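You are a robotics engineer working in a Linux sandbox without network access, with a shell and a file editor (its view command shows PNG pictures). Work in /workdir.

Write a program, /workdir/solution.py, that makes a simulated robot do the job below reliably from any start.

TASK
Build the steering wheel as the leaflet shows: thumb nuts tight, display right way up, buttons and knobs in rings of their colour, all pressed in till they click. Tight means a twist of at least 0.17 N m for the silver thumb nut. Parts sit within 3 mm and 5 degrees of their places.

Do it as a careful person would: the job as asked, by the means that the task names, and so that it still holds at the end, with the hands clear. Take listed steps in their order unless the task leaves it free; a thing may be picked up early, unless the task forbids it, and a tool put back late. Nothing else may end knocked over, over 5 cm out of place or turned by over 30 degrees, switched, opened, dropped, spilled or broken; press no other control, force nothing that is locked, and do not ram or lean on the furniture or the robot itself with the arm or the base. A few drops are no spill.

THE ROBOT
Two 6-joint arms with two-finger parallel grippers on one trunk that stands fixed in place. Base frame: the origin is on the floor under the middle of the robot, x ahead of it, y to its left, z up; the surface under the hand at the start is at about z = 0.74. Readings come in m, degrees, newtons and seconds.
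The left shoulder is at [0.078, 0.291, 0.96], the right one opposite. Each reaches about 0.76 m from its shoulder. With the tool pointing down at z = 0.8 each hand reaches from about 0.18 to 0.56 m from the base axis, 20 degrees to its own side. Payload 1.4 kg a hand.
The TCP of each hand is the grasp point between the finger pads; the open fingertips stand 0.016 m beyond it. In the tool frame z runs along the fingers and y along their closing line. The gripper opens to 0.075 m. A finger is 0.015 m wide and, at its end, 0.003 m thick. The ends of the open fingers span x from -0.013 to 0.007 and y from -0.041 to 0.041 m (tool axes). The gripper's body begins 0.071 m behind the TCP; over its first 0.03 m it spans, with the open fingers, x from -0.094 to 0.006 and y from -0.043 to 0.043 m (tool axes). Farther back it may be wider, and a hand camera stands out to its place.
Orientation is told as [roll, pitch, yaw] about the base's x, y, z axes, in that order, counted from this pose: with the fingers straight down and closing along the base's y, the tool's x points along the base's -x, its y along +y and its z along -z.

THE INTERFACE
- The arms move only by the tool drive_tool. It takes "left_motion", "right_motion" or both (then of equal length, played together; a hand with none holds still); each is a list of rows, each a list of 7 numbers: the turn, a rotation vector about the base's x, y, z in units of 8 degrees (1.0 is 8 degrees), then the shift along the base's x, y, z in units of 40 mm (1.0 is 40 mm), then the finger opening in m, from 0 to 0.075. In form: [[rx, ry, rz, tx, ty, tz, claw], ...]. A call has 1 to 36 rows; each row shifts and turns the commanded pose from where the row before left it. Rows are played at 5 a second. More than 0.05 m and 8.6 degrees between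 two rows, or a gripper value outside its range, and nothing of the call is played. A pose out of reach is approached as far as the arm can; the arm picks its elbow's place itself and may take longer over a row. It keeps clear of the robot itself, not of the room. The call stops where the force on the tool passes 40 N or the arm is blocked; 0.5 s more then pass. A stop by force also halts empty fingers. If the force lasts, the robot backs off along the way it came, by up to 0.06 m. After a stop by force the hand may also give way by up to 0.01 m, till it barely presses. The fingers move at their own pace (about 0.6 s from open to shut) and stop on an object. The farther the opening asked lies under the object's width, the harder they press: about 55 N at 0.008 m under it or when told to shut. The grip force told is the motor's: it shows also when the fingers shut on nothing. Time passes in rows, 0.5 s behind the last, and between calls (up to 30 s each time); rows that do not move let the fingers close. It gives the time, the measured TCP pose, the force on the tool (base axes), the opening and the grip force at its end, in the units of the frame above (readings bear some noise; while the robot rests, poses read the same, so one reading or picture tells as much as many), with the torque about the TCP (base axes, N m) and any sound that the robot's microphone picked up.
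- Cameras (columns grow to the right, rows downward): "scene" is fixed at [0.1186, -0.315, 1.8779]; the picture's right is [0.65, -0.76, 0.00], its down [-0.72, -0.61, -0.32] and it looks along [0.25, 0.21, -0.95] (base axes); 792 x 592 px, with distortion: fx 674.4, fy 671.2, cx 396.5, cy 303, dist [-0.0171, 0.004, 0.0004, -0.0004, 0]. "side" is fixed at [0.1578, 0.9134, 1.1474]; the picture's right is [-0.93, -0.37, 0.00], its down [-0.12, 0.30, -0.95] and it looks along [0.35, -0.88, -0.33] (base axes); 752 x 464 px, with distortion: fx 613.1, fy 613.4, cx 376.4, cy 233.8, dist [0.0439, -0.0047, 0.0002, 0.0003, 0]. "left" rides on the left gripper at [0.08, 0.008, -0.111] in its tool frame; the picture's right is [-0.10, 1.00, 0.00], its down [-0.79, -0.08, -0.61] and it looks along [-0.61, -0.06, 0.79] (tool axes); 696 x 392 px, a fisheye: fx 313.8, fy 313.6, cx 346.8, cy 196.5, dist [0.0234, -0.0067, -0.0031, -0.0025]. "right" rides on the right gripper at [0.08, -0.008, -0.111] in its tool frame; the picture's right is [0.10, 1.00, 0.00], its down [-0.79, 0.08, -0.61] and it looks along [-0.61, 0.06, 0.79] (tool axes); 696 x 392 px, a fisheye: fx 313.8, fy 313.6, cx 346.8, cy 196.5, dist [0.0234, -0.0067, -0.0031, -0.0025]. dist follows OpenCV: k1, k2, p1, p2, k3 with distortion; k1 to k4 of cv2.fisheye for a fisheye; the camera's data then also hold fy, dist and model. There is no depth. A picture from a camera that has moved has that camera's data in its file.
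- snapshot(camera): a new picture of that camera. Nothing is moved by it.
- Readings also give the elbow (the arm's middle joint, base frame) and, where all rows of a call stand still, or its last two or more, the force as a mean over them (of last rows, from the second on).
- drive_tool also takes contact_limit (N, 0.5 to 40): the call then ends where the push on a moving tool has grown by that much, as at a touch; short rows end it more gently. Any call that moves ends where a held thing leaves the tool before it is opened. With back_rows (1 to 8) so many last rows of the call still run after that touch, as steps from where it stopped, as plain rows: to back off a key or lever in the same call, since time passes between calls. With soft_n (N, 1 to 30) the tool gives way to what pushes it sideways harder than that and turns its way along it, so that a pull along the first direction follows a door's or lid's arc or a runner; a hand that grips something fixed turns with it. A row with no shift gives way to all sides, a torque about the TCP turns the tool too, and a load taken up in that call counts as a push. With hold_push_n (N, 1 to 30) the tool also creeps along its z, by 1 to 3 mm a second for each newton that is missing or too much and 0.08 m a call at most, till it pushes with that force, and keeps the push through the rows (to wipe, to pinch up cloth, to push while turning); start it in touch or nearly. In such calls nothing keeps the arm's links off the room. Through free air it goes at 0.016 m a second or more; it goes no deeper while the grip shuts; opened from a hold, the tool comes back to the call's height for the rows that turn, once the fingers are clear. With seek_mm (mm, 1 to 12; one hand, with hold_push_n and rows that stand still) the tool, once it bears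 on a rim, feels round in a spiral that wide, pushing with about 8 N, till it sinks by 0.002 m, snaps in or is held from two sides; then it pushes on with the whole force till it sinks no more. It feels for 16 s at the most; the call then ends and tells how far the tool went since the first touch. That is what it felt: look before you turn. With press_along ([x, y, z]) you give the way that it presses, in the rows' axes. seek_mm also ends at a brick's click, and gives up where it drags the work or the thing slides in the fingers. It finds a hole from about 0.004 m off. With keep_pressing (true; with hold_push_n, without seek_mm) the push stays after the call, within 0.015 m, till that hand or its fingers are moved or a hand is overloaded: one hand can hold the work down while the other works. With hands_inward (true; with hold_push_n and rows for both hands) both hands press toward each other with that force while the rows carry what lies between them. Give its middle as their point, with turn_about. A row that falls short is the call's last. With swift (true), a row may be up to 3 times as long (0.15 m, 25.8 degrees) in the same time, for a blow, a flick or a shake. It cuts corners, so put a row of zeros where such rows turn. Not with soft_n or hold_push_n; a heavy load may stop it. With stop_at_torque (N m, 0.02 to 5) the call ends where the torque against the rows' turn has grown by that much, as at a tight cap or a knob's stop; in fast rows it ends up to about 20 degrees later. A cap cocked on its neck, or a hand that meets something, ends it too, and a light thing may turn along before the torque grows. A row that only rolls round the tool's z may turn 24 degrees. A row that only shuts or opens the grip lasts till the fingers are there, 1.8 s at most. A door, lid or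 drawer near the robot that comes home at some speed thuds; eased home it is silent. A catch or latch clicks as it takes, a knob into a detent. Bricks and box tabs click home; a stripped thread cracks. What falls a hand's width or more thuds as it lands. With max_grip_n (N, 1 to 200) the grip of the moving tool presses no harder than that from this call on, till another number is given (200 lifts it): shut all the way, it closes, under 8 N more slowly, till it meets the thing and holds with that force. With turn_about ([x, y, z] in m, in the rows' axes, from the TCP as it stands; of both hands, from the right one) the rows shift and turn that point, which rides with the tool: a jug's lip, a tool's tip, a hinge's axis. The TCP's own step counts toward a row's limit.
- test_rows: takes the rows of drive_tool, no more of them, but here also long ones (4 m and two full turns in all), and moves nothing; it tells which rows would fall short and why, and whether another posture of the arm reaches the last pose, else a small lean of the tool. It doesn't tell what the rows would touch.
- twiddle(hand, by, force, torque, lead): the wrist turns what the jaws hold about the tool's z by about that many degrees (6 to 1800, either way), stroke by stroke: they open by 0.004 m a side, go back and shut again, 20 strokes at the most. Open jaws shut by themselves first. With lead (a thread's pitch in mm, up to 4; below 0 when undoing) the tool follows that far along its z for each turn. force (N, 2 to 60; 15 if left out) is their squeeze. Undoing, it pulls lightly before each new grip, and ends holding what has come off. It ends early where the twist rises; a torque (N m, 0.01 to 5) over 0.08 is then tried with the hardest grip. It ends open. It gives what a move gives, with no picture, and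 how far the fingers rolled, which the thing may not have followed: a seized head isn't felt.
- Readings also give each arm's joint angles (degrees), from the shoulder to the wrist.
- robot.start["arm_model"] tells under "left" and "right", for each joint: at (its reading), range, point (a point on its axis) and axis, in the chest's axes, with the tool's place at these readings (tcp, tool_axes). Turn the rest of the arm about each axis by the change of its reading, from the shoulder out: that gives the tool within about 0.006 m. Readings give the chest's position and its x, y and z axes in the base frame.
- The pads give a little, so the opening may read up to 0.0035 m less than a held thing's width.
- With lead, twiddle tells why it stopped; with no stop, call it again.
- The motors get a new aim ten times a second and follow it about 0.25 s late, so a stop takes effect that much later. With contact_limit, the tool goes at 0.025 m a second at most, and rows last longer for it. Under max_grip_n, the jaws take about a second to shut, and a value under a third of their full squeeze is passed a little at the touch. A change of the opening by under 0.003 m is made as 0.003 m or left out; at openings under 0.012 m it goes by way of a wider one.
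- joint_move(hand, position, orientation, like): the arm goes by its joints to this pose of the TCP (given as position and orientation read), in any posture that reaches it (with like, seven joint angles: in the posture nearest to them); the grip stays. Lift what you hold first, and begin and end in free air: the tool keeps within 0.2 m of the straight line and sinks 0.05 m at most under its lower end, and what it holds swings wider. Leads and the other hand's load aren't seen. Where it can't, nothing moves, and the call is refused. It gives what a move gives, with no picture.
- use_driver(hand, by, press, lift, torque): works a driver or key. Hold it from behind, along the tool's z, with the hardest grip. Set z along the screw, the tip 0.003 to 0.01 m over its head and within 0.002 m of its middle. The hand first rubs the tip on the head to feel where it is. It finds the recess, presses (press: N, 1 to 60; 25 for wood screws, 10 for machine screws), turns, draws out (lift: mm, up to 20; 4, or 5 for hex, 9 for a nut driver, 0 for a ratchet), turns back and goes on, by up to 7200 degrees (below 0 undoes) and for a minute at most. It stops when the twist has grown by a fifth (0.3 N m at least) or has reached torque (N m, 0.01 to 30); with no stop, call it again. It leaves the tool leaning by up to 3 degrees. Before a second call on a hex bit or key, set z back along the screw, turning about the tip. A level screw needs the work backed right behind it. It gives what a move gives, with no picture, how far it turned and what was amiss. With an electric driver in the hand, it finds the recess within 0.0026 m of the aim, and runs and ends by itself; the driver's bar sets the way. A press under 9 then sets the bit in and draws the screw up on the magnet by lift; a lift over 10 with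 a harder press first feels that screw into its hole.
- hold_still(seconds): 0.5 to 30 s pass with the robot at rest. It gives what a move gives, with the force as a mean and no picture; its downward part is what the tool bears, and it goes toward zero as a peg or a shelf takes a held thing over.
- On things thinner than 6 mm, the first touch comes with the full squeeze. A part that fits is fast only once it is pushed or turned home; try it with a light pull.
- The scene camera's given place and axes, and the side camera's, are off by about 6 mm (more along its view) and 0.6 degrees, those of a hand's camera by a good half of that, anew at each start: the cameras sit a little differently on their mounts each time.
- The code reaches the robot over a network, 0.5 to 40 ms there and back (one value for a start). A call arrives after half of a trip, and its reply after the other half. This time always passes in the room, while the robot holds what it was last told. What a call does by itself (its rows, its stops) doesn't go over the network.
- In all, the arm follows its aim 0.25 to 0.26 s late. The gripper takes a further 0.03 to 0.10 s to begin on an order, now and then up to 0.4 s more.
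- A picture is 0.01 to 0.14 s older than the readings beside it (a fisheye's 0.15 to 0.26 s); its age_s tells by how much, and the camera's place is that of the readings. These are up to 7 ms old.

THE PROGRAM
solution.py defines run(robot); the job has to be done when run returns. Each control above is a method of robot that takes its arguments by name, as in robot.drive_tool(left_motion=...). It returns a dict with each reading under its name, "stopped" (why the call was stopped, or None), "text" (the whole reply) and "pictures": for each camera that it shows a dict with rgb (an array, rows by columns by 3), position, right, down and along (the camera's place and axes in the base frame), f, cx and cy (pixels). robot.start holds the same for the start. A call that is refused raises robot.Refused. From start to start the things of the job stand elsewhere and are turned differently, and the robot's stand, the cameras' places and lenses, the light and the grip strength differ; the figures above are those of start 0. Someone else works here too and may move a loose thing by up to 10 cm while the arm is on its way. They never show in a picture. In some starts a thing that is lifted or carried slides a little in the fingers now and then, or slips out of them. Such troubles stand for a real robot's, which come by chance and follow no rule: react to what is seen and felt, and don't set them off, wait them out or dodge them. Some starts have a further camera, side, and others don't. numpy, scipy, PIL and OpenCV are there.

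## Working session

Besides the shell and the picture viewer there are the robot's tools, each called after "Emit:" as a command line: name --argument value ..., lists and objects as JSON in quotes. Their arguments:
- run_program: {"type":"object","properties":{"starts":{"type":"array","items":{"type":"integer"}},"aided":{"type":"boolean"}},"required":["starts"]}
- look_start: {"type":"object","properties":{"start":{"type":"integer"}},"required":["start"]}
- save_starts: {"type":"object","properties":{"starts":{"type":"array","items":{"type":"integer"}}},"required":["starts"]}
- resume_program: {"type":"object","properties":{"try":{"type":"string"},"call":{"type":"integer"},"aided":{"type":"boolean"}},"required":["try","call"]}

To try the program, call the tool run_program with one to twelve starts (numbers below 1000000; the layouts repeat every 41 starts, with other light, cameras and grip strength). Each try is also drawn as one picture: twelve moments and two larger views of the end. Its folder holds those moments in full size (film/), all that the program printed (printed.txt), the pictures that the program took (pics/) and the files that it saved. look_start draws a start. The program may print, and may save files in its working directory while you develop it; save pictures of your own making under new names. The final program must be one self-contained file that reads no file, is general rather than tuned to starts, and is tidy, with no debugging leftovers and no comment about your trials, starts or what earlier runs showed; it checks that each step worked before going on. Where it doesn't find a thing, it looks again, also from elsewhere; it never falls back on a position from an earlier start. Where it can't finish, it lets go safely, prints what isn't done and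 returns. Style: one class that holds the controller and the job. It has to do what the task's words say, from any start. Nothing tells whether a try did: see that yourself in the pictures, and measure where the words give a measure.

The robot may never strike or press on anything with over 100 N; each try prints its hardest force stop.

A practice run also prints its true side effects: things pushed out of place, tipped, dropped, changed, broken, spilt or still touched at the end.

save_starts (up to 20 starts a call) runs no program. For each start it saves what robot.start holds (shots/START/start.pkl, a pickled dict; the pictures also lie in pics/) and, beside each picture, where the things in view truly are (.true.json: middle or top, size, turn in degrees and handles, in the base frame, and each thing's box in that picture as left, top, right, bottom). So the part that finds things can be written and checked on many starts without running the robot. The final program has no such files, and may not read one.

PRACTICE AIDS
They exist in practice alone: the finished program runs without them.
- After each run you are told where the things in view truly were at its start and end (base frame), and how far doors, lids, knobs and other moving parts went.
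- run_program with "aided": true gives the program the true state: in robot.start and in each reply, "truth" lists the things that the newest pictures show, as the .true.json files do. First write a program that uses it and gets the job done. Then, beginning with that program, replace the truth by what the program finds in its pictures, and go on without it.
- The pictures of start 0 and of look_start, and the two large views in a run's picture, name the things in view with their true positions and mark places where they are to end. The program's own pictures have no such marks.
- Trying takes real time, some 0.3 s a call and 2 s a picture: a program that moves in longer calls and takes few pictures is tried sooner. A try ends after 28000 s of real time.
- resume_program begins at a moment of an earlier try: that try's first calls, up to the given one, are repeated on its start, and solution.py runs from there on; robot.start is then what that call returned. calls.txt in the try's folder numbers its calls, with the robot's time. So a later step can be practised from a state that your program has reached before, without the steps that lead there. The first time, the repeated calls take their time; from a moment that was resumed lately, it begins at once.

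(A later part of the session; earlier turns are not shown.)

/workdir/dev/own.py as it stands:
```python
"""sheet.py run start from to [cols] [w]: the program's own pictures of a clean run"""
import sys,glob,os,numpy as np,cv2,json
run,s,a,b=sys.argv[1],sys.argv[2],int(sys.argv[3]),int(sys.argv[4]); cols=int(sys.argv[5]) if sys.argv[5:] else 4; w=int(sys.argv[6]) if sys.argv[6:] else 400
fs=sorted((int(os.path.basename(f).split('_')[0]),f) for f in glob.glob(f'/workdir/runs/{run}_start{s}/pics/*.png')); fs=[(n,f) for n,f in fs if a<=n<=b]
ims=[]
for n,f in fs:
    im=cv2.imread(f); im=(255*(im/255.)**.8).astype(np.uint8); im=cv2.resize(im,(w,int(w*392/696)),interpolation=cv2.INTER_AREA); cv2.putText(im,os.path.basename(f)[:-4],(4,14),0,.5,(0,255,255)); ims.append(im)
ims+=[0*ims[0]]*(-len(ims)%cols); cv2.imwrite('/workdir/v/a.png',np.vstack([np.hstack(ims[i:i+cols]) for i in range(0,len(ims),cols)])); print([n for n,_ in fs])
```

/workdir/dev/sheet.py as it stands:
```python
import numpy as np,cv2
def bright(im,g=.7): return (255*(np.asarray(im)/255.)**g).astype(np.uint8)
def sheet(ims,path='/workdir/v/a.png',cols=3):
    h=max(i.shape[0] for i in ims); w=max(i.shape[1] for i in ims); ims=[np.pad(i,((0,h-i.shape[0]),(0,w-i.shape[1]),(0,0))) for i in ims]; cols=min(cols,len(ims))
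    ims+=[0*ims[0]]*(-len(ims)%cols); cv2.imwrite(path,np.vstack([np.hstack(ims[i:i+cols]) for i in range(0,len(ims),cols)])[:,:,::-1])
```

```bash
cd /workdir; dev/L 035 89 1043 1075 170; echo; dev/L 035 87 3 60 170 | grep -v "fingers ok\|see . jig"
```

```text
[1043] see r wheel plate ok 0.77/0.67 n157 [0.1 -2.4 1.6 0. 0.1 -0.2] sd [2.9 3.4 3.8 0.5 0.6 0.4] | true [548 -95 800] y-89 t0 bel-true [0.6 1.4 -0.1] y-89 t0
[1043] seen_at_seat -> (([0.2, -0.1, 1.1, 0.1, 0.2, 0.2]), '')
[1043] ==== right grip t2079
[1043] plan -> left cost 0.84 tool [454 180 767 -60 8 0] rel pitch 8 w28.0 relay
[1044] d r n27 t2088 [168 -565 967 -70 7 -1] e101 F [1.4 -1.4 -0.3] tz 0.0 w38.3 g0 
[1045] d l n19 t2092 [417 159 863 27 9 0] e93 F [-0.7 0.6 -0.1] tz -0.02 w75.0 g0 
[1046] spot l right grip 0.89 p0.92 e0.97 r0 [451 179 748 -60 0] 
[1047] d l n16 t2097 [428 213 860 -61 9 0] e94 F [1.2 -0.4 -0.2] tz 0.0 w75.0 g0 
[1048] see l right grip ok 0.96 n132 [0.3 -0.6 -2.4 0.2 0.3 -0.4] sd [4.6 4.1 3.1 0.5 0.7 0.8] 
[1048] plan -> left cost 0.84 tool [452 179 767 -60 8 0] rel pitch 8 w28.0 relay
[1049] d l n1 t2100 [429 213 862 -61 9 0] e94 F [0.6 -0.1 -0.4] tz 0.03 w40.9 g0 
[1050] d l n5 t2102 [449 179 811 -61 8 0] e89 F [-1.8 -0.2 -0.3] tz -0.01 w40.9 g0 
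[1051] see l right grip ok 0.95 n179 [-0.8 -0.7 -0.5 0.1 0.1 0.2] sd [2.7 2.3 2.3 0.4 0.6 0.4] 
[1052] d l n7 t2104 [453 178 790 -60 8 0] e89 {'contact_limit': 15} F [-0.8 0.8 1.] tz 0.0 w40.9 g0 
[1053] see l right grip ok 0.95 n198 [-0.4 0.9 -0.3 0.2 0.2 0.] sd [1.7 1.3 1.6 0.4 0.5 0.3] 
[1054] d l n5 t2106 [453 179 779 -60 8 0] e90 {'contact_limit': 15} F [0.3 0. 0.7] tz 0.02 w40.9 g0 
[1055] d l n6 t2108 [452 180 767 -60 8 0] e91 {'contact_limit': 15} F [-0.3 -0.1 0.] tz 0.0 w40.9 g0 
[1056] d l n1 t2109 [452 180 767 -60 8 0] e91 F [0.4 -0. 1.7] tz -0.01 w27.3 g52 
[1057] d l n6 t2111 [451 180 796 -60 8 0] e90 F [0.3 -0.4 -0.8] tz -0.05 w27.3 g52 
[1058] see l right grip ok 0.98 n149 [-0. -0.6 0.5 -0.4 0.2 0.1] sd [1.2 1.4 1.5 2.7 2. 1.5] 
[1058] plan_load -> sqTrue w27.3 place [400 90 748 20 0] tool [397 89 767 20 8 0]
[1058] lay_down 
[1059] d l n16 t2116 [396 89 801 20 7 1] e93 F [0.5 0.7 -0.3] tz 0.01 w27.3 g52 
[1060] see l right grip ok 0.99 n149 [-0.1 -0.1 0.2 -0.1 -0. 0.] sd [0.7 0.4 0.9 0.8 0.5 0.2] 
[1061] d l n7 t2118 [398 90 780 20 7 1] e94 {'contact_limit': 15} F [-1.4 1. 1.] tz 0.0 w27.3 g52 
[1062] d l n8 t2120 [398 90 770 20 7 1] e94 {'hold_push_n': 3} F [-0.1 0.2 0.5] tz -0.06 w27.3 g52 
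[1063] d l n6 t2122 [398 90 765 20 7 1] e94 {'hold_push_n': 3} F [-0.4 0.5 2.3] tz -0.01 w27.3 g52 
[1064] d l n6 t2123 [398 90 765 20 7 1] e94 {'hold_push_n': 3} F [-0.8 0.1 5.] tz 0.03 w27.3 g52 
[1064] release 
[1065] d l n1 t2124 [398 90 765 20 7 1] e94 F [0.3 -0. 0.8] tz -0.01 w38.3 g0 
[1066] d l n6 t2126 [399 90 801 20 8 1] e92 F [1.3 -1.5 -0.2] tz 0.01 w38.3 g0 
[1066] ==== right grip t2126
[1066] plan -> right cost 0.04 tool [398 89 767 20 12 0] rel pitch 12 w28.0 seat
[1067] d l n21 t2131 [172 562 970 71 8 0] e100 F [0.9 2.4 0.5] tz 0.01 w38.3 g0 
[1068] d r n28 t2137 [404 56 861 94 9 -1] e50 F [-1.6 -2.4 -0.4] tz 0.02 w75.0 g0 
[1070] see r rack ok 1.00 n87 [-0.1 1.5 0.3 0.2 -0.1 -0.] sd [3.5 3.7 2.6 0.6 0.6 0.5] 
[1070] spot r right grip 0.88 p0.88 e1.01 r0 [399 92 748 -160 0] 
[1071] d r n16 t2144 [363 87 860 5 9 0] e50 F [0.8 1.3 -0.2] tz -0.01 w75.0 g0 
[1073] see r rack ok 0.98 n197 [-0.7 1.7 1.7 0.2 -0. -0.] sd [3.2 3.6 2.4 0.6 0.5 0.5] 
[1073] see r right grip ok 0.97 n130 [0.9 -1. -0.3 -0.1 0.2 0.2] sd [0.9 0.8 0.9 0.3 0.3 0.5] 
[1073] plan -> right cost 0.04 tool [398 91 767 20 12 0] rel pitch 12 w28.0 seat
[1074] d r n1 t2148 [363 87 859 5 9 0] e50 F [0.6 0.4 0.2] tz 0.0 w40.9 g0 
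[1075] d r n6 t2149 [397 90 816 20 12 0] e46 F [-1.1 0.2 0.7] tz -0.02 w40.9 g0 

[3] spot s rack 0.84 p0.89 e0.88 r0 [285 -95 740 -90 0] 
[3] spot s leaflet 0.82 p0.82 e1.01 r0 [680 -85 743 -89 60] 
[3] spot s tray 0.80 p0.93 e0.72 r0 [523 -378 740 -76 0] 
[3] spot s jig 0.74 p0.76 e0.93 r0 [481 -94 740 -89 0] 
[3] spot s clamp plate 0.93 p0.96 e0.93 r0 [383 -352 740 -61 0] | true [377 -356 744] y-61 t0 bel-true [-1.5 0.4 0.] y-61 t0
[3] spot s spacer 0.85 p0.85 e1.02 r0 [466 -596 740 72 0] | true [474 -600 747] y71 t0 bel-true [0.1 1.3 0.] y72 t0
[3] spot s paddle bar 0.77 p0.96 e0.61 r0 [275 183 762 -111 0] | true [281 183 764] y-112 t0 bel-true [-6.4 -0.2 -0.] y-111 t0
[3] spot s wheel plate 0.77 p0.80 e0.93 r0 [493 252 762 -93 0] | true [511 250 764] y-93 t0 bel-true [-6.8 1.2 -0.] y-93 t0
[3] spot s purple knob 1.00 p1.00 e1.02 r-1 [498 -416 752 -82 0] | true [499 -417 755] y-76 t0 bel-true [-1.5 1.3 0.] y-82 t0
[3] spot s yellow button 0.96 p0.99 e0.95 r-1 [283 25 758 -91 0] | true [288 25 758] y-90 t0 bel-true [-5. -0.3 0.5] y-91 t0
[3] spot s left grip 0.84 p0.86 e0.98 r0 [607 -84 748 -159 0] 
[3] spot s thumb nut 1 0.83 p0.83 e1.02 r0 [341 -273 740 162 0] | true [344 -273 746] y97 t0 bel-true [-2.6 0.3 0.3] y162 t0
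[3] spot s thumb nut 2 0.83 p0.83 e1.02 r0 [362 12 740 -151 0] | true [366 11 746] y135 t0 bel-true [-4.5 0.7 0.3] y-151 t0
[3] spot s blue button 0.83 p0.85 e0.95 r1 [323 -67 749 -85 73] | true [327 -67 749] y89 t90 bel-true [-4. 0. -0.3] y-85 t73
[3] spot s green button 0.82 p0.82 e1.00 r1 [231 -53 749 -71 73] | true [235 -52 749] y117 t90 bel-true [-3.8 -1.2 -0.3] y-71 t73
[3] spot s right grip 0.81 p0.84 e0.97 r0 [576 44 748 66 0] 
[3] spot s display 0.81 p0.84 e0.96 r-1 [569 -429 752 -76 0] | true [571 -431 756] y-76 t0 bel-true [-1.5 2.3 0.] y-76 t0
[3] spot s thumb nut 3 0.80 p0.80 e1.02 r0 [383 -92 740 178 0] | true [386 -92 746] y-132 t0 bel-true [-3.4 0.1 0.3] y178 t0
[3] spot s orange button 0.79 p0.79 e1.00 r0 [388 -274 749 53 90] | true [389 -275 749] y-9 t90 bel-true [-1.7 1.1 -0.] y53 t90
[3] spot s white button 0.78 p0.81 e0.93 r1 [322 -192 749 118 73] | true [325 -191 749] y-58 t90 bel-true [-3.4 -1. -0.3] y118 t73
[3] spot s red button 0.75 p0.76 e0.99 r0 [218 -131 749 95 90] | true [222 -129 749] y-85 t73 bel-true [-3.8 -1.7 -0.] y95 t90
[3] spot s gold knob 0.73 p0.73 e1.00 r0 [370 -433 748 127 0] | true [372 -434 751] y25 t0 bel-true [-1.6 1.1 0.] y127 t0
[3] search -> ['missing']
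[3] ==== left grip aside t7
[3] plan -> right cost 1.41 tool [592 -89 767 21 24 0] rel pitch 24 w28.0 relay
[4] d r n19 t37 [397 -129 926 27 10 0] e87 F [-0.9 -0.1 0.] tz 0.0 w75.2 g0 
[6] d r n12 t40 [383 -223 816 57 59 1] e143 F [1. 0. 0.6] tz -0.02 w75.2 g0 
[8] d r n11 t44 [462 -169 897 87 21 0] e73 F [-1.8 -1.3 0.2] tz 0.04 w75.2 g0 
[10] d r n13 t48 [394 -129 823 28 50 0] e140 F [-0.1 0.7 -0.8] tz 0.02 w75.2 g0 
[12] d r n11 t52 [372 -66 829 -17 50 0] e119 F [-1.3 -0.6 0.6] tz 0.03 w75.2 g0 
[14] d r n6 t55 [363 -35 833 -32 50 0] e98 F [-1.7 -2.4 0.4] tz 0.02 w75.2 g0 
[16] d r n20 t60 [569 -139 845 51 30 0] e54 F [-2.5 -0.4 0.] tz -0.03 w75.2 g0 
[18] spot r left grip 0.77 p0.85 e0.90 r0 [609 -82 748 22 0] 
[19] d r n15 t66 [514 -44 873 -23 30 0] e48 F [-3.3 -2.3 0.5] tz 0.01 w75.2 g0 
[21] see r left grip ok 0.89 n111 [0.6 -0.9 -0.1 -0.1 -0.1 -0.6] sd [0.7 1. 0.9 0.3 0.3 0.4] 
[21] plan -> right cost 1.64 tool [594 -89 767 21 32 0] rel pitch 32 w28.0 relay
[22] d r n1 t70 [513 -46 873 -23 30 0] e48 F [-0.1 -0.3 0.2] tz 0.04 w40.8 g0 
[23] d r n10 t73 [593 -90 814 20 32 -1] e48 F [-0.4 -0.3 0.6] tz 0.01 w40.8 g0 
[25] see r left grip ok 0.94 n172 [2.8 -0.1 0.3 0.2 -0.1 -0.3] sd [3.3 4.1 4.5 0.5 0.6 0.6] 
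[26] d r n8 t76 [595 -89 790 21 32 0] e49 {'contact_limit': 15} F [-1.5 -0.3 -0.6] tz -0.04 w40.8 g0 
[28] see r left grip ok 0.94 n189 [0.6 -0.1 -0.3 0.1 0. -0.1] sd [1.8 2. 2.3 0.4 0.4 0.3] 
[29] d r n5 t79 [595 -89 779 21 32 0] e49 {'contact_limit': 15} F [-1.1 -0.7 0.5] tz -0.03 w40.8 g0 
[30] d r n6 t81 [596 -89 767 21 32 0] e49 {'contact_limit': 15} F [0.6 -0.2 0.5] tz -0.05 w40.8 g0 
[31] d r n1 t82 [596 -88 767 21 32 0] e49 F [-2.9 -1.4 1.6] tz -0.03 w27.2 g60 
[32] d r n6 t84 [597 -88 794 21 32 0] e46 F [-0.4 -0.4 -1.4] tz -0.04 w27.2 g60 
[34] see r left grip ok 0.86 n130 [0.7 0.2 -0. 0.3 -0.1 -0.1] sd [1.5 1.1 1.5 1.8 2.8 1.5] 
[34] plan_load -> sqTrue w27.2 place [364 108 748 60 0] tool [356 94 767 60 32 0]
[34] lay_down 
[35] d r n15 t89 [355 92 800 60 31 0] e90 F [-1.2 -1.6 0.1] tz -0.03 w27.2 g60 
[36] see r left grip ok 0.93 n130 [0.3 0.4 -0.1 0.1 -0.2 -0.1] sd [0.6 1. 0.7 0.5 0.7 0.2] 
[37] d r n8 t91 [355 94 781 60 32 0] e91 {'contact_limit': 15} F [0.4 0.1 0.1] tz -0.01 w27.2 g60 
[38] d r n8 t93 [355 94 770 60 32 0] e91 {'hold_push_n': 3} F [-0.8 -1.3 2.2] tz -0.01 w27.2 g60 
[39] d r n6 t95 [355 94 771 60 32 0] e91 {'hold_push_n': 3} F [-1.2 -1.8 4.6] tz -0.01 w27.2 g60 
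[39] release 
[40] d r n1 t96 [357 96 772 60 32 0] e91 F [-0.8 -1. 0.7] tz -0.02 w38.0 g0 
[41] d r n6 t97 [358 98 809 60 32 0] e88 F [-0.6 0.3 0.] tz -0.01 w38.0 g0 
[41] ==== right grip aside t97
[41] plan -> left cost 2.48 tool [578 48 766 -114 16 16] rel pitch 22 w29.1 ROUGH 1 16
[42] d r n27 t107 [172 -561 971 -69 8 0] e99 F [-0.1 -0.8 -0.1] tz 0.04 w38.0 g0 
[43] d l n25 t112 [396 -22 912 -44 20 0] e74 F [-1.8 2. -0.6] tz 0.0 w75.2 g0 
[45] d l n12 t116 [368 -95 828 -1 50 1] e92 F [-1.2 0.6 0.8] tz -0.01 w75.2 g0 
[47] d l n8 t120 [386 -95 897 0 21 0] e49 F [-1.4 2.7 -0.8] tz -0.01 w75.2 g0 
[50] d l n9 t124 [395 -59 816 -29 49 0] e116 F [1.3 -1.5 -1.] tz 0.0 w75.2 g0 
[52] d l n3 t126 [381 -49 825 -30 49 0] e120 F [1. -2.2 -0.6] tz -0.03 w75.2 g0 
[54] d l n14 t131 [462 -31 884 -89 21 1] e50 F [-2.5 2.3 -0.9] tz 0.0 w75.2 g0 
[57] d l n16 t137 [530 39 853 3 20 0] e50 F [-2.8 1. 0.1] tz 0.0 w75.2 g0 
[59] spot l right grip 0.88 p0.92 e0.96 r0 [582 43 748 65 0] 
[60] d l n12 t142 [555 84 853 -55 20 0] e51 F [-2.6 1.8 -0.2] tz -0.01 w75.2 g0 
```

```bash
cd /workdir; dev/L 035 89 999 1025 170;  dev/L 035 87 60 90 170
```

```text
[999] see r wheel plate ok 0.87 n262 [-1. 0.4 1.8 -0. 0. 0.] sd [2.9 2.7 3.3 0.3 0.6 0.4] | true [548 -95 800] y-89 t0 bel-true [0.6 1.4 -0.1] y-89 t0
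[999] seen_at_seat -> (([1. , 0.4, -0.6, -0.5, -0.7, -0.7]), '| true [599 -95 806] y-89 t0 bel-true [0.6 2. -0.4] y-89 t0')
[999] ==== left grip t2009
[999] plan -> right cost 2.64 tool [680 -357 764 -42 38 8] rel pitch 39 w38.5 ROUGH -23 8
[1000] d r n14 t2015 [620 -394 842 24 29 0] e50 F [-0.1 -0.5 0.8] tz 0.01 w75.0 g0 
[1002] see r tray ok 1.00 n121 [0.1 -1.3 -1.4 -0.4 0.1 0.1] sd [3.4 3.4 3.2 0.4 0.6 0.5] 
[1002] spot r left grip 0.83 p0.93 e0.89 r0 [685 -362 748 -66 0] 
[1003] d r n12 t2020 [624 -326 836 -35 29 0] e53 F [0.9 0.5 -0.3] tz 0.02 w75.0 g0 
[1005] see r tray ok 0.83/0.83 n184 [0.3 0.6 1.9 -0. -0.1 0.1] sd [3.6 3.4 3.4 0.4 0.7 0.5] 
[1005] see r left grip ok 0.97 n134 [0.3 0.1 -0.5 0.3 0.1 0.8] sd [0.8 0.9 0.7 0.3 0.2 0.6] 
[1005] plan -> right cost 2.62 tool [681 -359 764 -42 38 8] rel pitch 39 w38.5 ROUGH -23 8
[1006] d r n1 t2026 [626 -328 837 -36 29 0] e53 F [-0.8 -0.1 -0.6] tz 0.02 w49.9 g0 
[1007] d r n6 t2028 [675 -364 811 -42 38 8] e53 F [0.6 -0.4 0.9] tz 0.0 w49.9 g0 
[1009] see r left grip ok 0.98 n186 [0.4 -0.3 -2.2 0.1 0. 0.] sd [2.6 3.1 3.6 0.3 0.6 0.5] 
[1010] d r n8 t2031 [679 -362 786 -42 38 8] e52 {'contact_limit': 15} F [0.6 -1.1 0.9] tz 0.03 w49.9 g0 
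[1012] see r left grip ok 0.93 n198 [-0. -0.1 0.6 -0.1 -0.1 -0.1] sd [2. 1.6 2.6 0.3 0.5 0.3] 
[1013] d r n5 t2034 [679 -360 774 -42 38 8] e53 {'contact_limit': 15} F [1.7 0.6 0.] tz 0.06 w49.9 g0 
[1014] d r n6 t2036 [680 -358 765 -42 38 8] e52 {'contact_limit': 15} F [-2.5 0.7 0.6] tz -0.01 w49.9 g0 
[1015] d r n1 t2037 [683 -358 766 -42 39 8] e52 F [-2.7 0. 0.7] tz 0.02 w27.3 g52 
[1016] d r n7 t2039 [684 -359 796 -42 38 8] e49 F [3.3 0.2 -0.6] tz 0.02 w27.3 g52 
[1018] see r left grip ok 0.97 n145 [-0.1 0.2 0.1 0.6 -0.3 0.5] sd [1.3 1.3 1.5 2.3 2.4 1.5] 
[1018] plan_load -> sqTrue w27.3 seat
[1019] d r n18 t2045 [519 21 867 0 36 0] e64 F [1.9 0.4 -0.5] tz 0.03 w27.3 g52 
[1020] see r left grip ok 0.88 n150 [-0.7 -0. 0.4 0.3 0.3 0.1] sd [1.1 0.3 0.6 0.8 0.4 0.3] 
[1020] see r wheel plate ok 0.87 n167 [-0. 1.2 1.2 0.4 -0.1 -0.1] sd [2.8 3.8 3.6 0.5 0.5 0.5] | true [548 -95 800] y-89 t0 bel-true [0.6 1.4 -0.1] y-89 t0
[1020] look_at_work -> (([-3. , -1.5, 44.5]), 'tilt 1.3')
[1021] d r n6 t2047 [520 22 853 0 37 0] e67 {'contact_limit': 15} F [-0.3 -0.7 1.1] tz 0.0 w27.3 g52 
[1022] see r left grip ok 0.93 n151 [-0.4 -0. 0.3 0. 0.1 0.] sd [0.9 0.2 0.5 0.6 0.4 0.3] 
[1022] see r wheel plate ok 0.89 n179 [-1.3 0.8 -1. 0. 0.2 0.1] sd [1.4 1.7 1.9 0.3 0.3 0.2] | true [548 -95 800] y-89 t0 bel-true [0.6 1.4 -0.1] y-89 t0
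[1022] look_at_work -> (([-1. , -0.5, 34.]), 'tilt 1.0')
[1023] d r n6 t2049 [521 23 839 0 37 0] e69 {'contact_limit': 15} F [-1. 0. 0.8] tz 0.01 w27.3 g52 
[1024] see r left grip ok 0.96 n147 [-0. -0. -0. -0.1 -0.3 -0.] sd [0.8 0.2 0.5 0.6 0.4 0.2] 
[1024] see r wheel plate ok 0.88 n159 [0.1 0.7 0. 0.1 -0. 0.] sd [1.2 1.7 1.6 0.2 0.3 0.2] | true [548 -95 800] y-89 t0 bel-true [0.6 1.4 -0.1] y-89 t0
[1024] look_at_work -> (([-1.8, 0.2, 18.7]), 'tilt 0.4')
[1025] d r n7 t2051 [522 22 832 0 38 0] e69 {'contact_limit': 15} F [-0.3 -0.5 0.2] tz 0.0 w27.3 g52 
[60] d l n12 t142 [555 84 853 -55 20 0] e51 F [-2.6 1.8 -0.2] tz -0.01 w75.2 g0 
[62] see l jig ok 0.65/0.65 n251 [0.3 -1.3 -0.9 -0. -0. -0.3] sd [4.5 3.5 4.2 0.4 0.7 0.5] 
[62] see l right grip ok 0.95 n133 [0.3 -0.5 -0.9 0. -0. 0.2] sd [0.9 0.8 0.8 0.3 0.3 0.4] 
[62] plan -> left cost 2.47 tool [583 47 765 -108 30 12] rel pitch 32 w30.8 ROUGH 7 12
[63] d l n1 t148 [553 85 852 -55 20 0] e51 F [-2.7 1.2 -0.3] tz 0.05 w42.0 g0 
[64] d l n12 t151 [572 52 807 -108 30 11] e51 F [1.2 -1.1 0.1] tz 0.03 w42.0 g0 
[66] see l right grip ok 0.92 n184 [1. -2.1 0.6 -0. -0.3 -0.1] sd [3.6 3.7 4.3 0.5 0.7 0.6] 
[67] d l n7 t154 [578 49 788 -108 30 12] e50 {'contact_limit': 15} F [-2.8 0.3 0.3] tz 0.0 w42.0 g0 
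[69] see l right grip ok 0.92 n194 [-0.9 -1.6 -0.4 -0.1 0. -0.2] sd [1.8 1.9 2.5 0.4 0.5 0.3] 
[70] d l n6 t157 [582 47 775 -108 30 12] e50 {'contact_limit': 15} F [-2.5 1. 0.9] tz -0.02 w42.0 g0 
[71] d l n6 t159 [584 47 765 -108 30 12] e49 {'contact_limit': 15} F [-0.2 0.5 -0.5] tz 0.01 w42.0 g0 
[72] d l n1 t160 [587 46 766 -108 30 13] e48 F [-2.2 0.8 0.] tz 0.02 w27.6 g60 
[73] d l n7 t162 [589 45 797 -108 30 13] e44 F [-0.7 1. -1.3] tz 0.02 w27.6 g60 
[75] see l right grip ok 0.69/0.76 n139 [-0.5 -1.2 0.2 1.3 -1.5 1.2] sd [1.1 1.5 1.5 2.8 1.7 1.6] 
[75] plan_load -> sqTrue w27.6 place [364 198 748 -140 0] tool [358 194 766 39 31 -1]
[75] lay_down 
[76] d l n26 t170 [355 192 798 38 31 0] e134 F [0.2 -0.1 0.4] tz -0.04 w27.2 g60 
[77] see l right grip ok 0.71/0.59 n139 [-0.1 0.1 -0.1 0.1 0.2 0.1] sd [1. 0.7 0.7 0.7 0.7 0.3] 
[78] d l n7 t172 [357 192 778 38 31 -1] e136 {'contact_limit': 15} F [-0.7 0.2 1.2] tz -0.02 w27.2 g60 
[79] d l n8 t174 [356 192 768 38 31 -1] e136 {'hold_push_n': 3} F [-0.3 0. 0.5] tz -0.01 w27.2 g60 
[80] d l n6 t176 [356 193 763 38 32 0] e136 {'hold_push_n': 3} F [-1.8 -0.7 4.4] tz 0.06 w27.2 g60 
[81] d l n6 t178 [356 194 764 38 32 -1] e137 {'hold_push_n': 3} F [-1.1 -0.9 2.2] tz -0.01 w27.2 g60 
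[81] release 
[82] d l n1 t179 [356 193 763 38 32 -1] e137 F [-0.4 -0.2 0.8] tz -0.02 w38.4 g0 
[83] d l n6 t180 [358 191 801 38 32 -1] e134 F [0.1 0.7 -1.6] tz -0.01 w38.4 g0 
[83] ==== paddle bar t180
[83] plan -> right cost 0.75 tool [228 111 773 -22 0 0] rel pitch 0 w20.0 seat
[84] d l n19 t186 [170 563 970 71 9 1] e102 F [0.3 0.5 0.1] tz 0.0 w38.4 g0 
[85] d r n27 t192 [294 95 904 95 20 0] e68 F [0.5 -0.2 0.9] tz -0.06 w75.2 g0 
[86] spot r paddle bar 0.81 p0.92 e0.75 r0 [279 188 762 -112 0] | true [281 183 764] y-112 t0 bel-true [-2.8 5.5 0.1] y-112 t0
[87] d r n14 t196 [197 154 905 22 20 0] e62 F [-0.4 -3. -0.8] tz 0.04 w75.2 g0 
[88] see r paddle bar ok 0.80/0.80 n204 [2.3 -1.8 6. 0.5 0.2 -0.3] sd [4.9 4.5 4.3 0.7 0.5 0.7] | true [281 183 764] y-112 t0 bel-true [-1.3 3.6 0.2] y-112 t0
[88] plan -> left cost 1.13 tool [335 259 774 -22 20 0] rel pitch 20 w20.0 seat
[89] d r n28 t203 [170 -561 969 -71 8 -1] e100 F [1.3 -0.8 -1.2] tz 0.0 w75.2 g0 
[90] d l n18 t207 [218 168 914 17 10 0] e130 F [1. -0.1 0.6] tz -0.02 w75.2 g0 
```

```bash
cd /workdir; python - <<'EOF'
import cv2,numpy as np
d='/workdir/runs/044_start335/pics/'
def c(f,x0,y0,x1,y1,k): 
    im=cv2.imread(d+f); im=(255*(im/255.)**.7).astype(np.uint8); t=cv2.resize(im[y0:y1,x0:x1],None,fx=k,fy=k,interpolation=cv2.INTER_CUBIC); t=cv2.resize(t,(600,400)); cv2.putText(t,f,(4,16),0,.6,(0,255,255)); return t
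ims=[c('004_scene.png',110,440,290,560,3),c('942_scene.png',110,440,290,560,3),c('1084_right.png',250,70,460,210,3),c('1087_right.png',250,50,460,190,3)]
cv2.imwrite('/workdir/v/a.png',np.vstack([np.hstack(ims[:2]),np.hstack(ims[2:])]))
EOF
```

```text
(no output)
```

View /workdir/v/a.png

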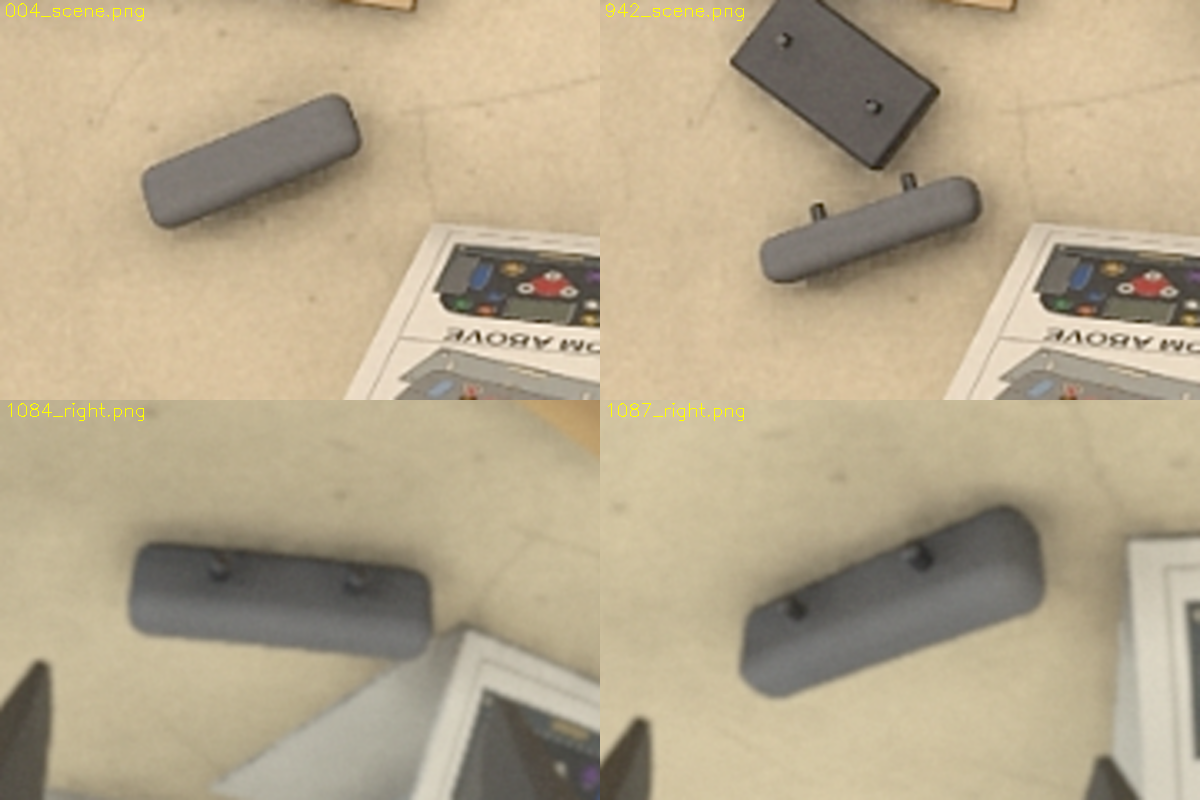

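```bash
cd /workdir; python dev/own.py 044 333 52 135 5 340; sed -n 40,125p runs/044_start333/calls.txt | awk '{printf "%s:%s:%s ", $1,$2,substr($4,1,1)}'
```

```text
[56, 58, 62, 64, 67, 70, 74, 77, 82, 86, 92, 95, 101, 108, 118, 121, 126, 128, 135]
40:92.7:d 41:103.3:d 42:108.9:d 43:108.9:s 44:112.6:d 45:112.6:s 46:115.9:d 47:117.1:h 48:117.2:s 49:119.9:d 50:119.9:s 51:122.3:d 52:122.3:s 53:126.9:d 54:128.1:h 55:128.1:s 56:132.8:d 57:134.0:h 58:134.0:s 59:138.0:d 60:139.2:h 61:139.3:s 62:143.1:d 63:146.2:d 64:147.4:h 65:147.4:s 66:149.5:d 67:150.7:h 68:150.7:s 69:152.6:d 70:154.3:d 71:155.7:d 72:157.4:d 73:158.6:h 74:158.6:s 75:164.0:d 76:164.0:s 77:167.2:d 78:169.3:d 79:171.1:d 80:174.2:d 81:174.2:s 82:177.1:d 83:179.2:d 84:180.9:d 85:184.5:d 86:185.7:h 87:185.7:s 88:189.6:d 89:191.7:d 90:193.4:d 91:194.3:d 92:196.1:d 93:205.1:d 94:206.3:h 95:206.3:s 96:210.2:d 97:211.4:h 98:211.4:s 99:216.6:d 100:219.3:d 101:220.5:h 102:220.5:s 103:223.4:d 104:223.4:s 105:225.8:d 106:227.5:d 107:228.4:d 108:230.2:d 109:231.4:h 110:231.4:s 111:235.3:d 112:236.5:h 113:236.5:s 114:239.5:d 115:241.6:d 116:243.4:d 117:244.3:d 118:246.0:d 119:253.8:d 120:260.2:d 121:260.2:s 122:264.8:d 123:264.8:s 124:272.6:d 125:276.8:d 
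```

View /workdir/v/a.png

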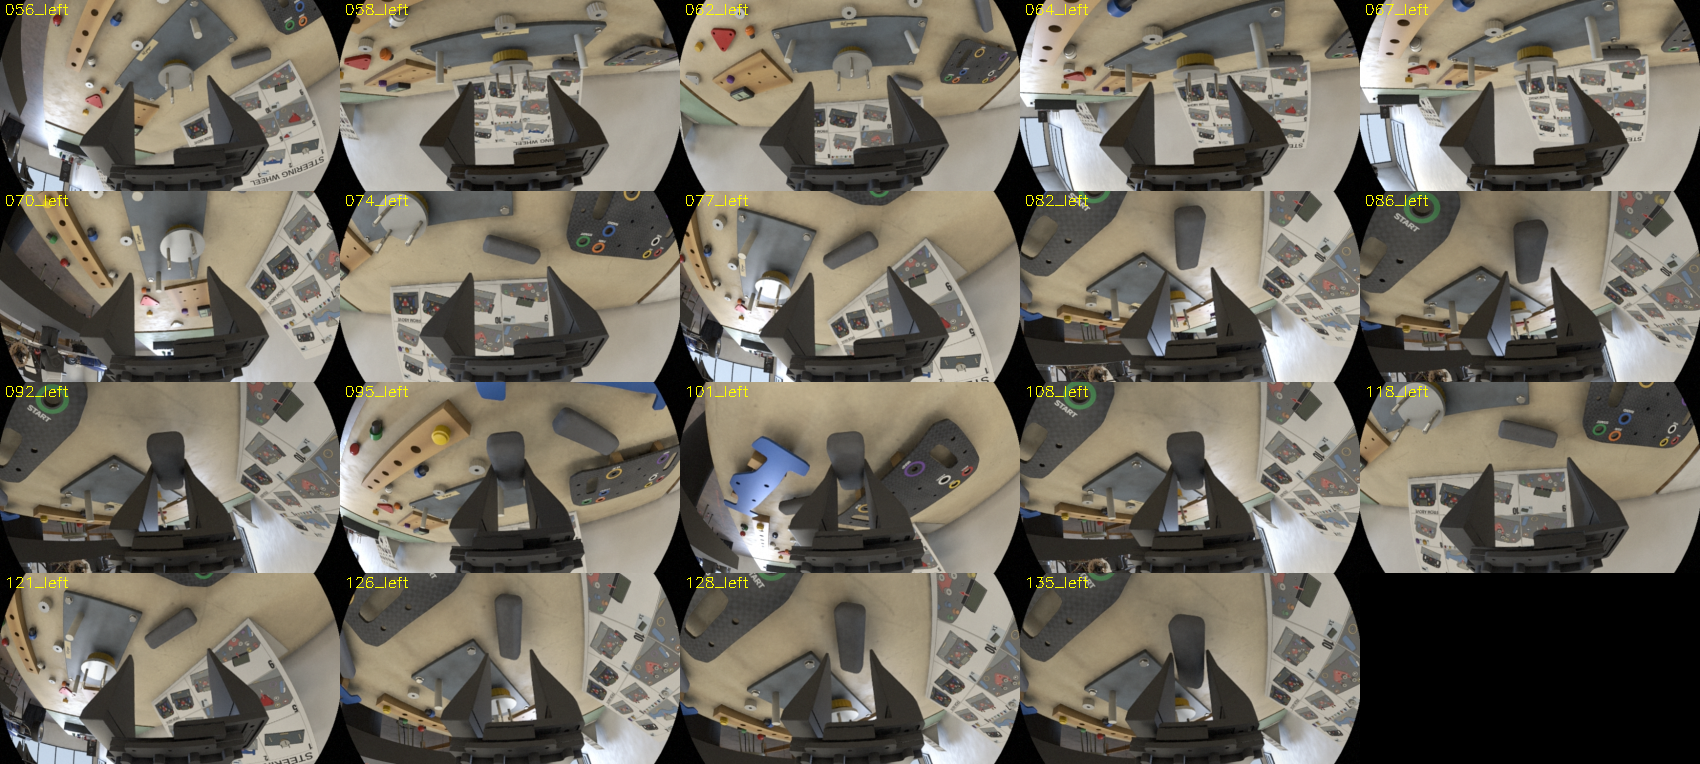

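```bash
cd /workdir; cmp solution.py dev/solution_044.py && echo same_as_044; wc -l solution.py; diff -r src src_044 && echo src_same; ls runs | tail -5; grep -n "open(\|pickle\|np.load\|imread\|imwrite\|truth" solution.py | head
```

```text
same_as_044
2482 solution.py
src_same
044_start335
044_start336
044_start337
044_start338
044_start339
```

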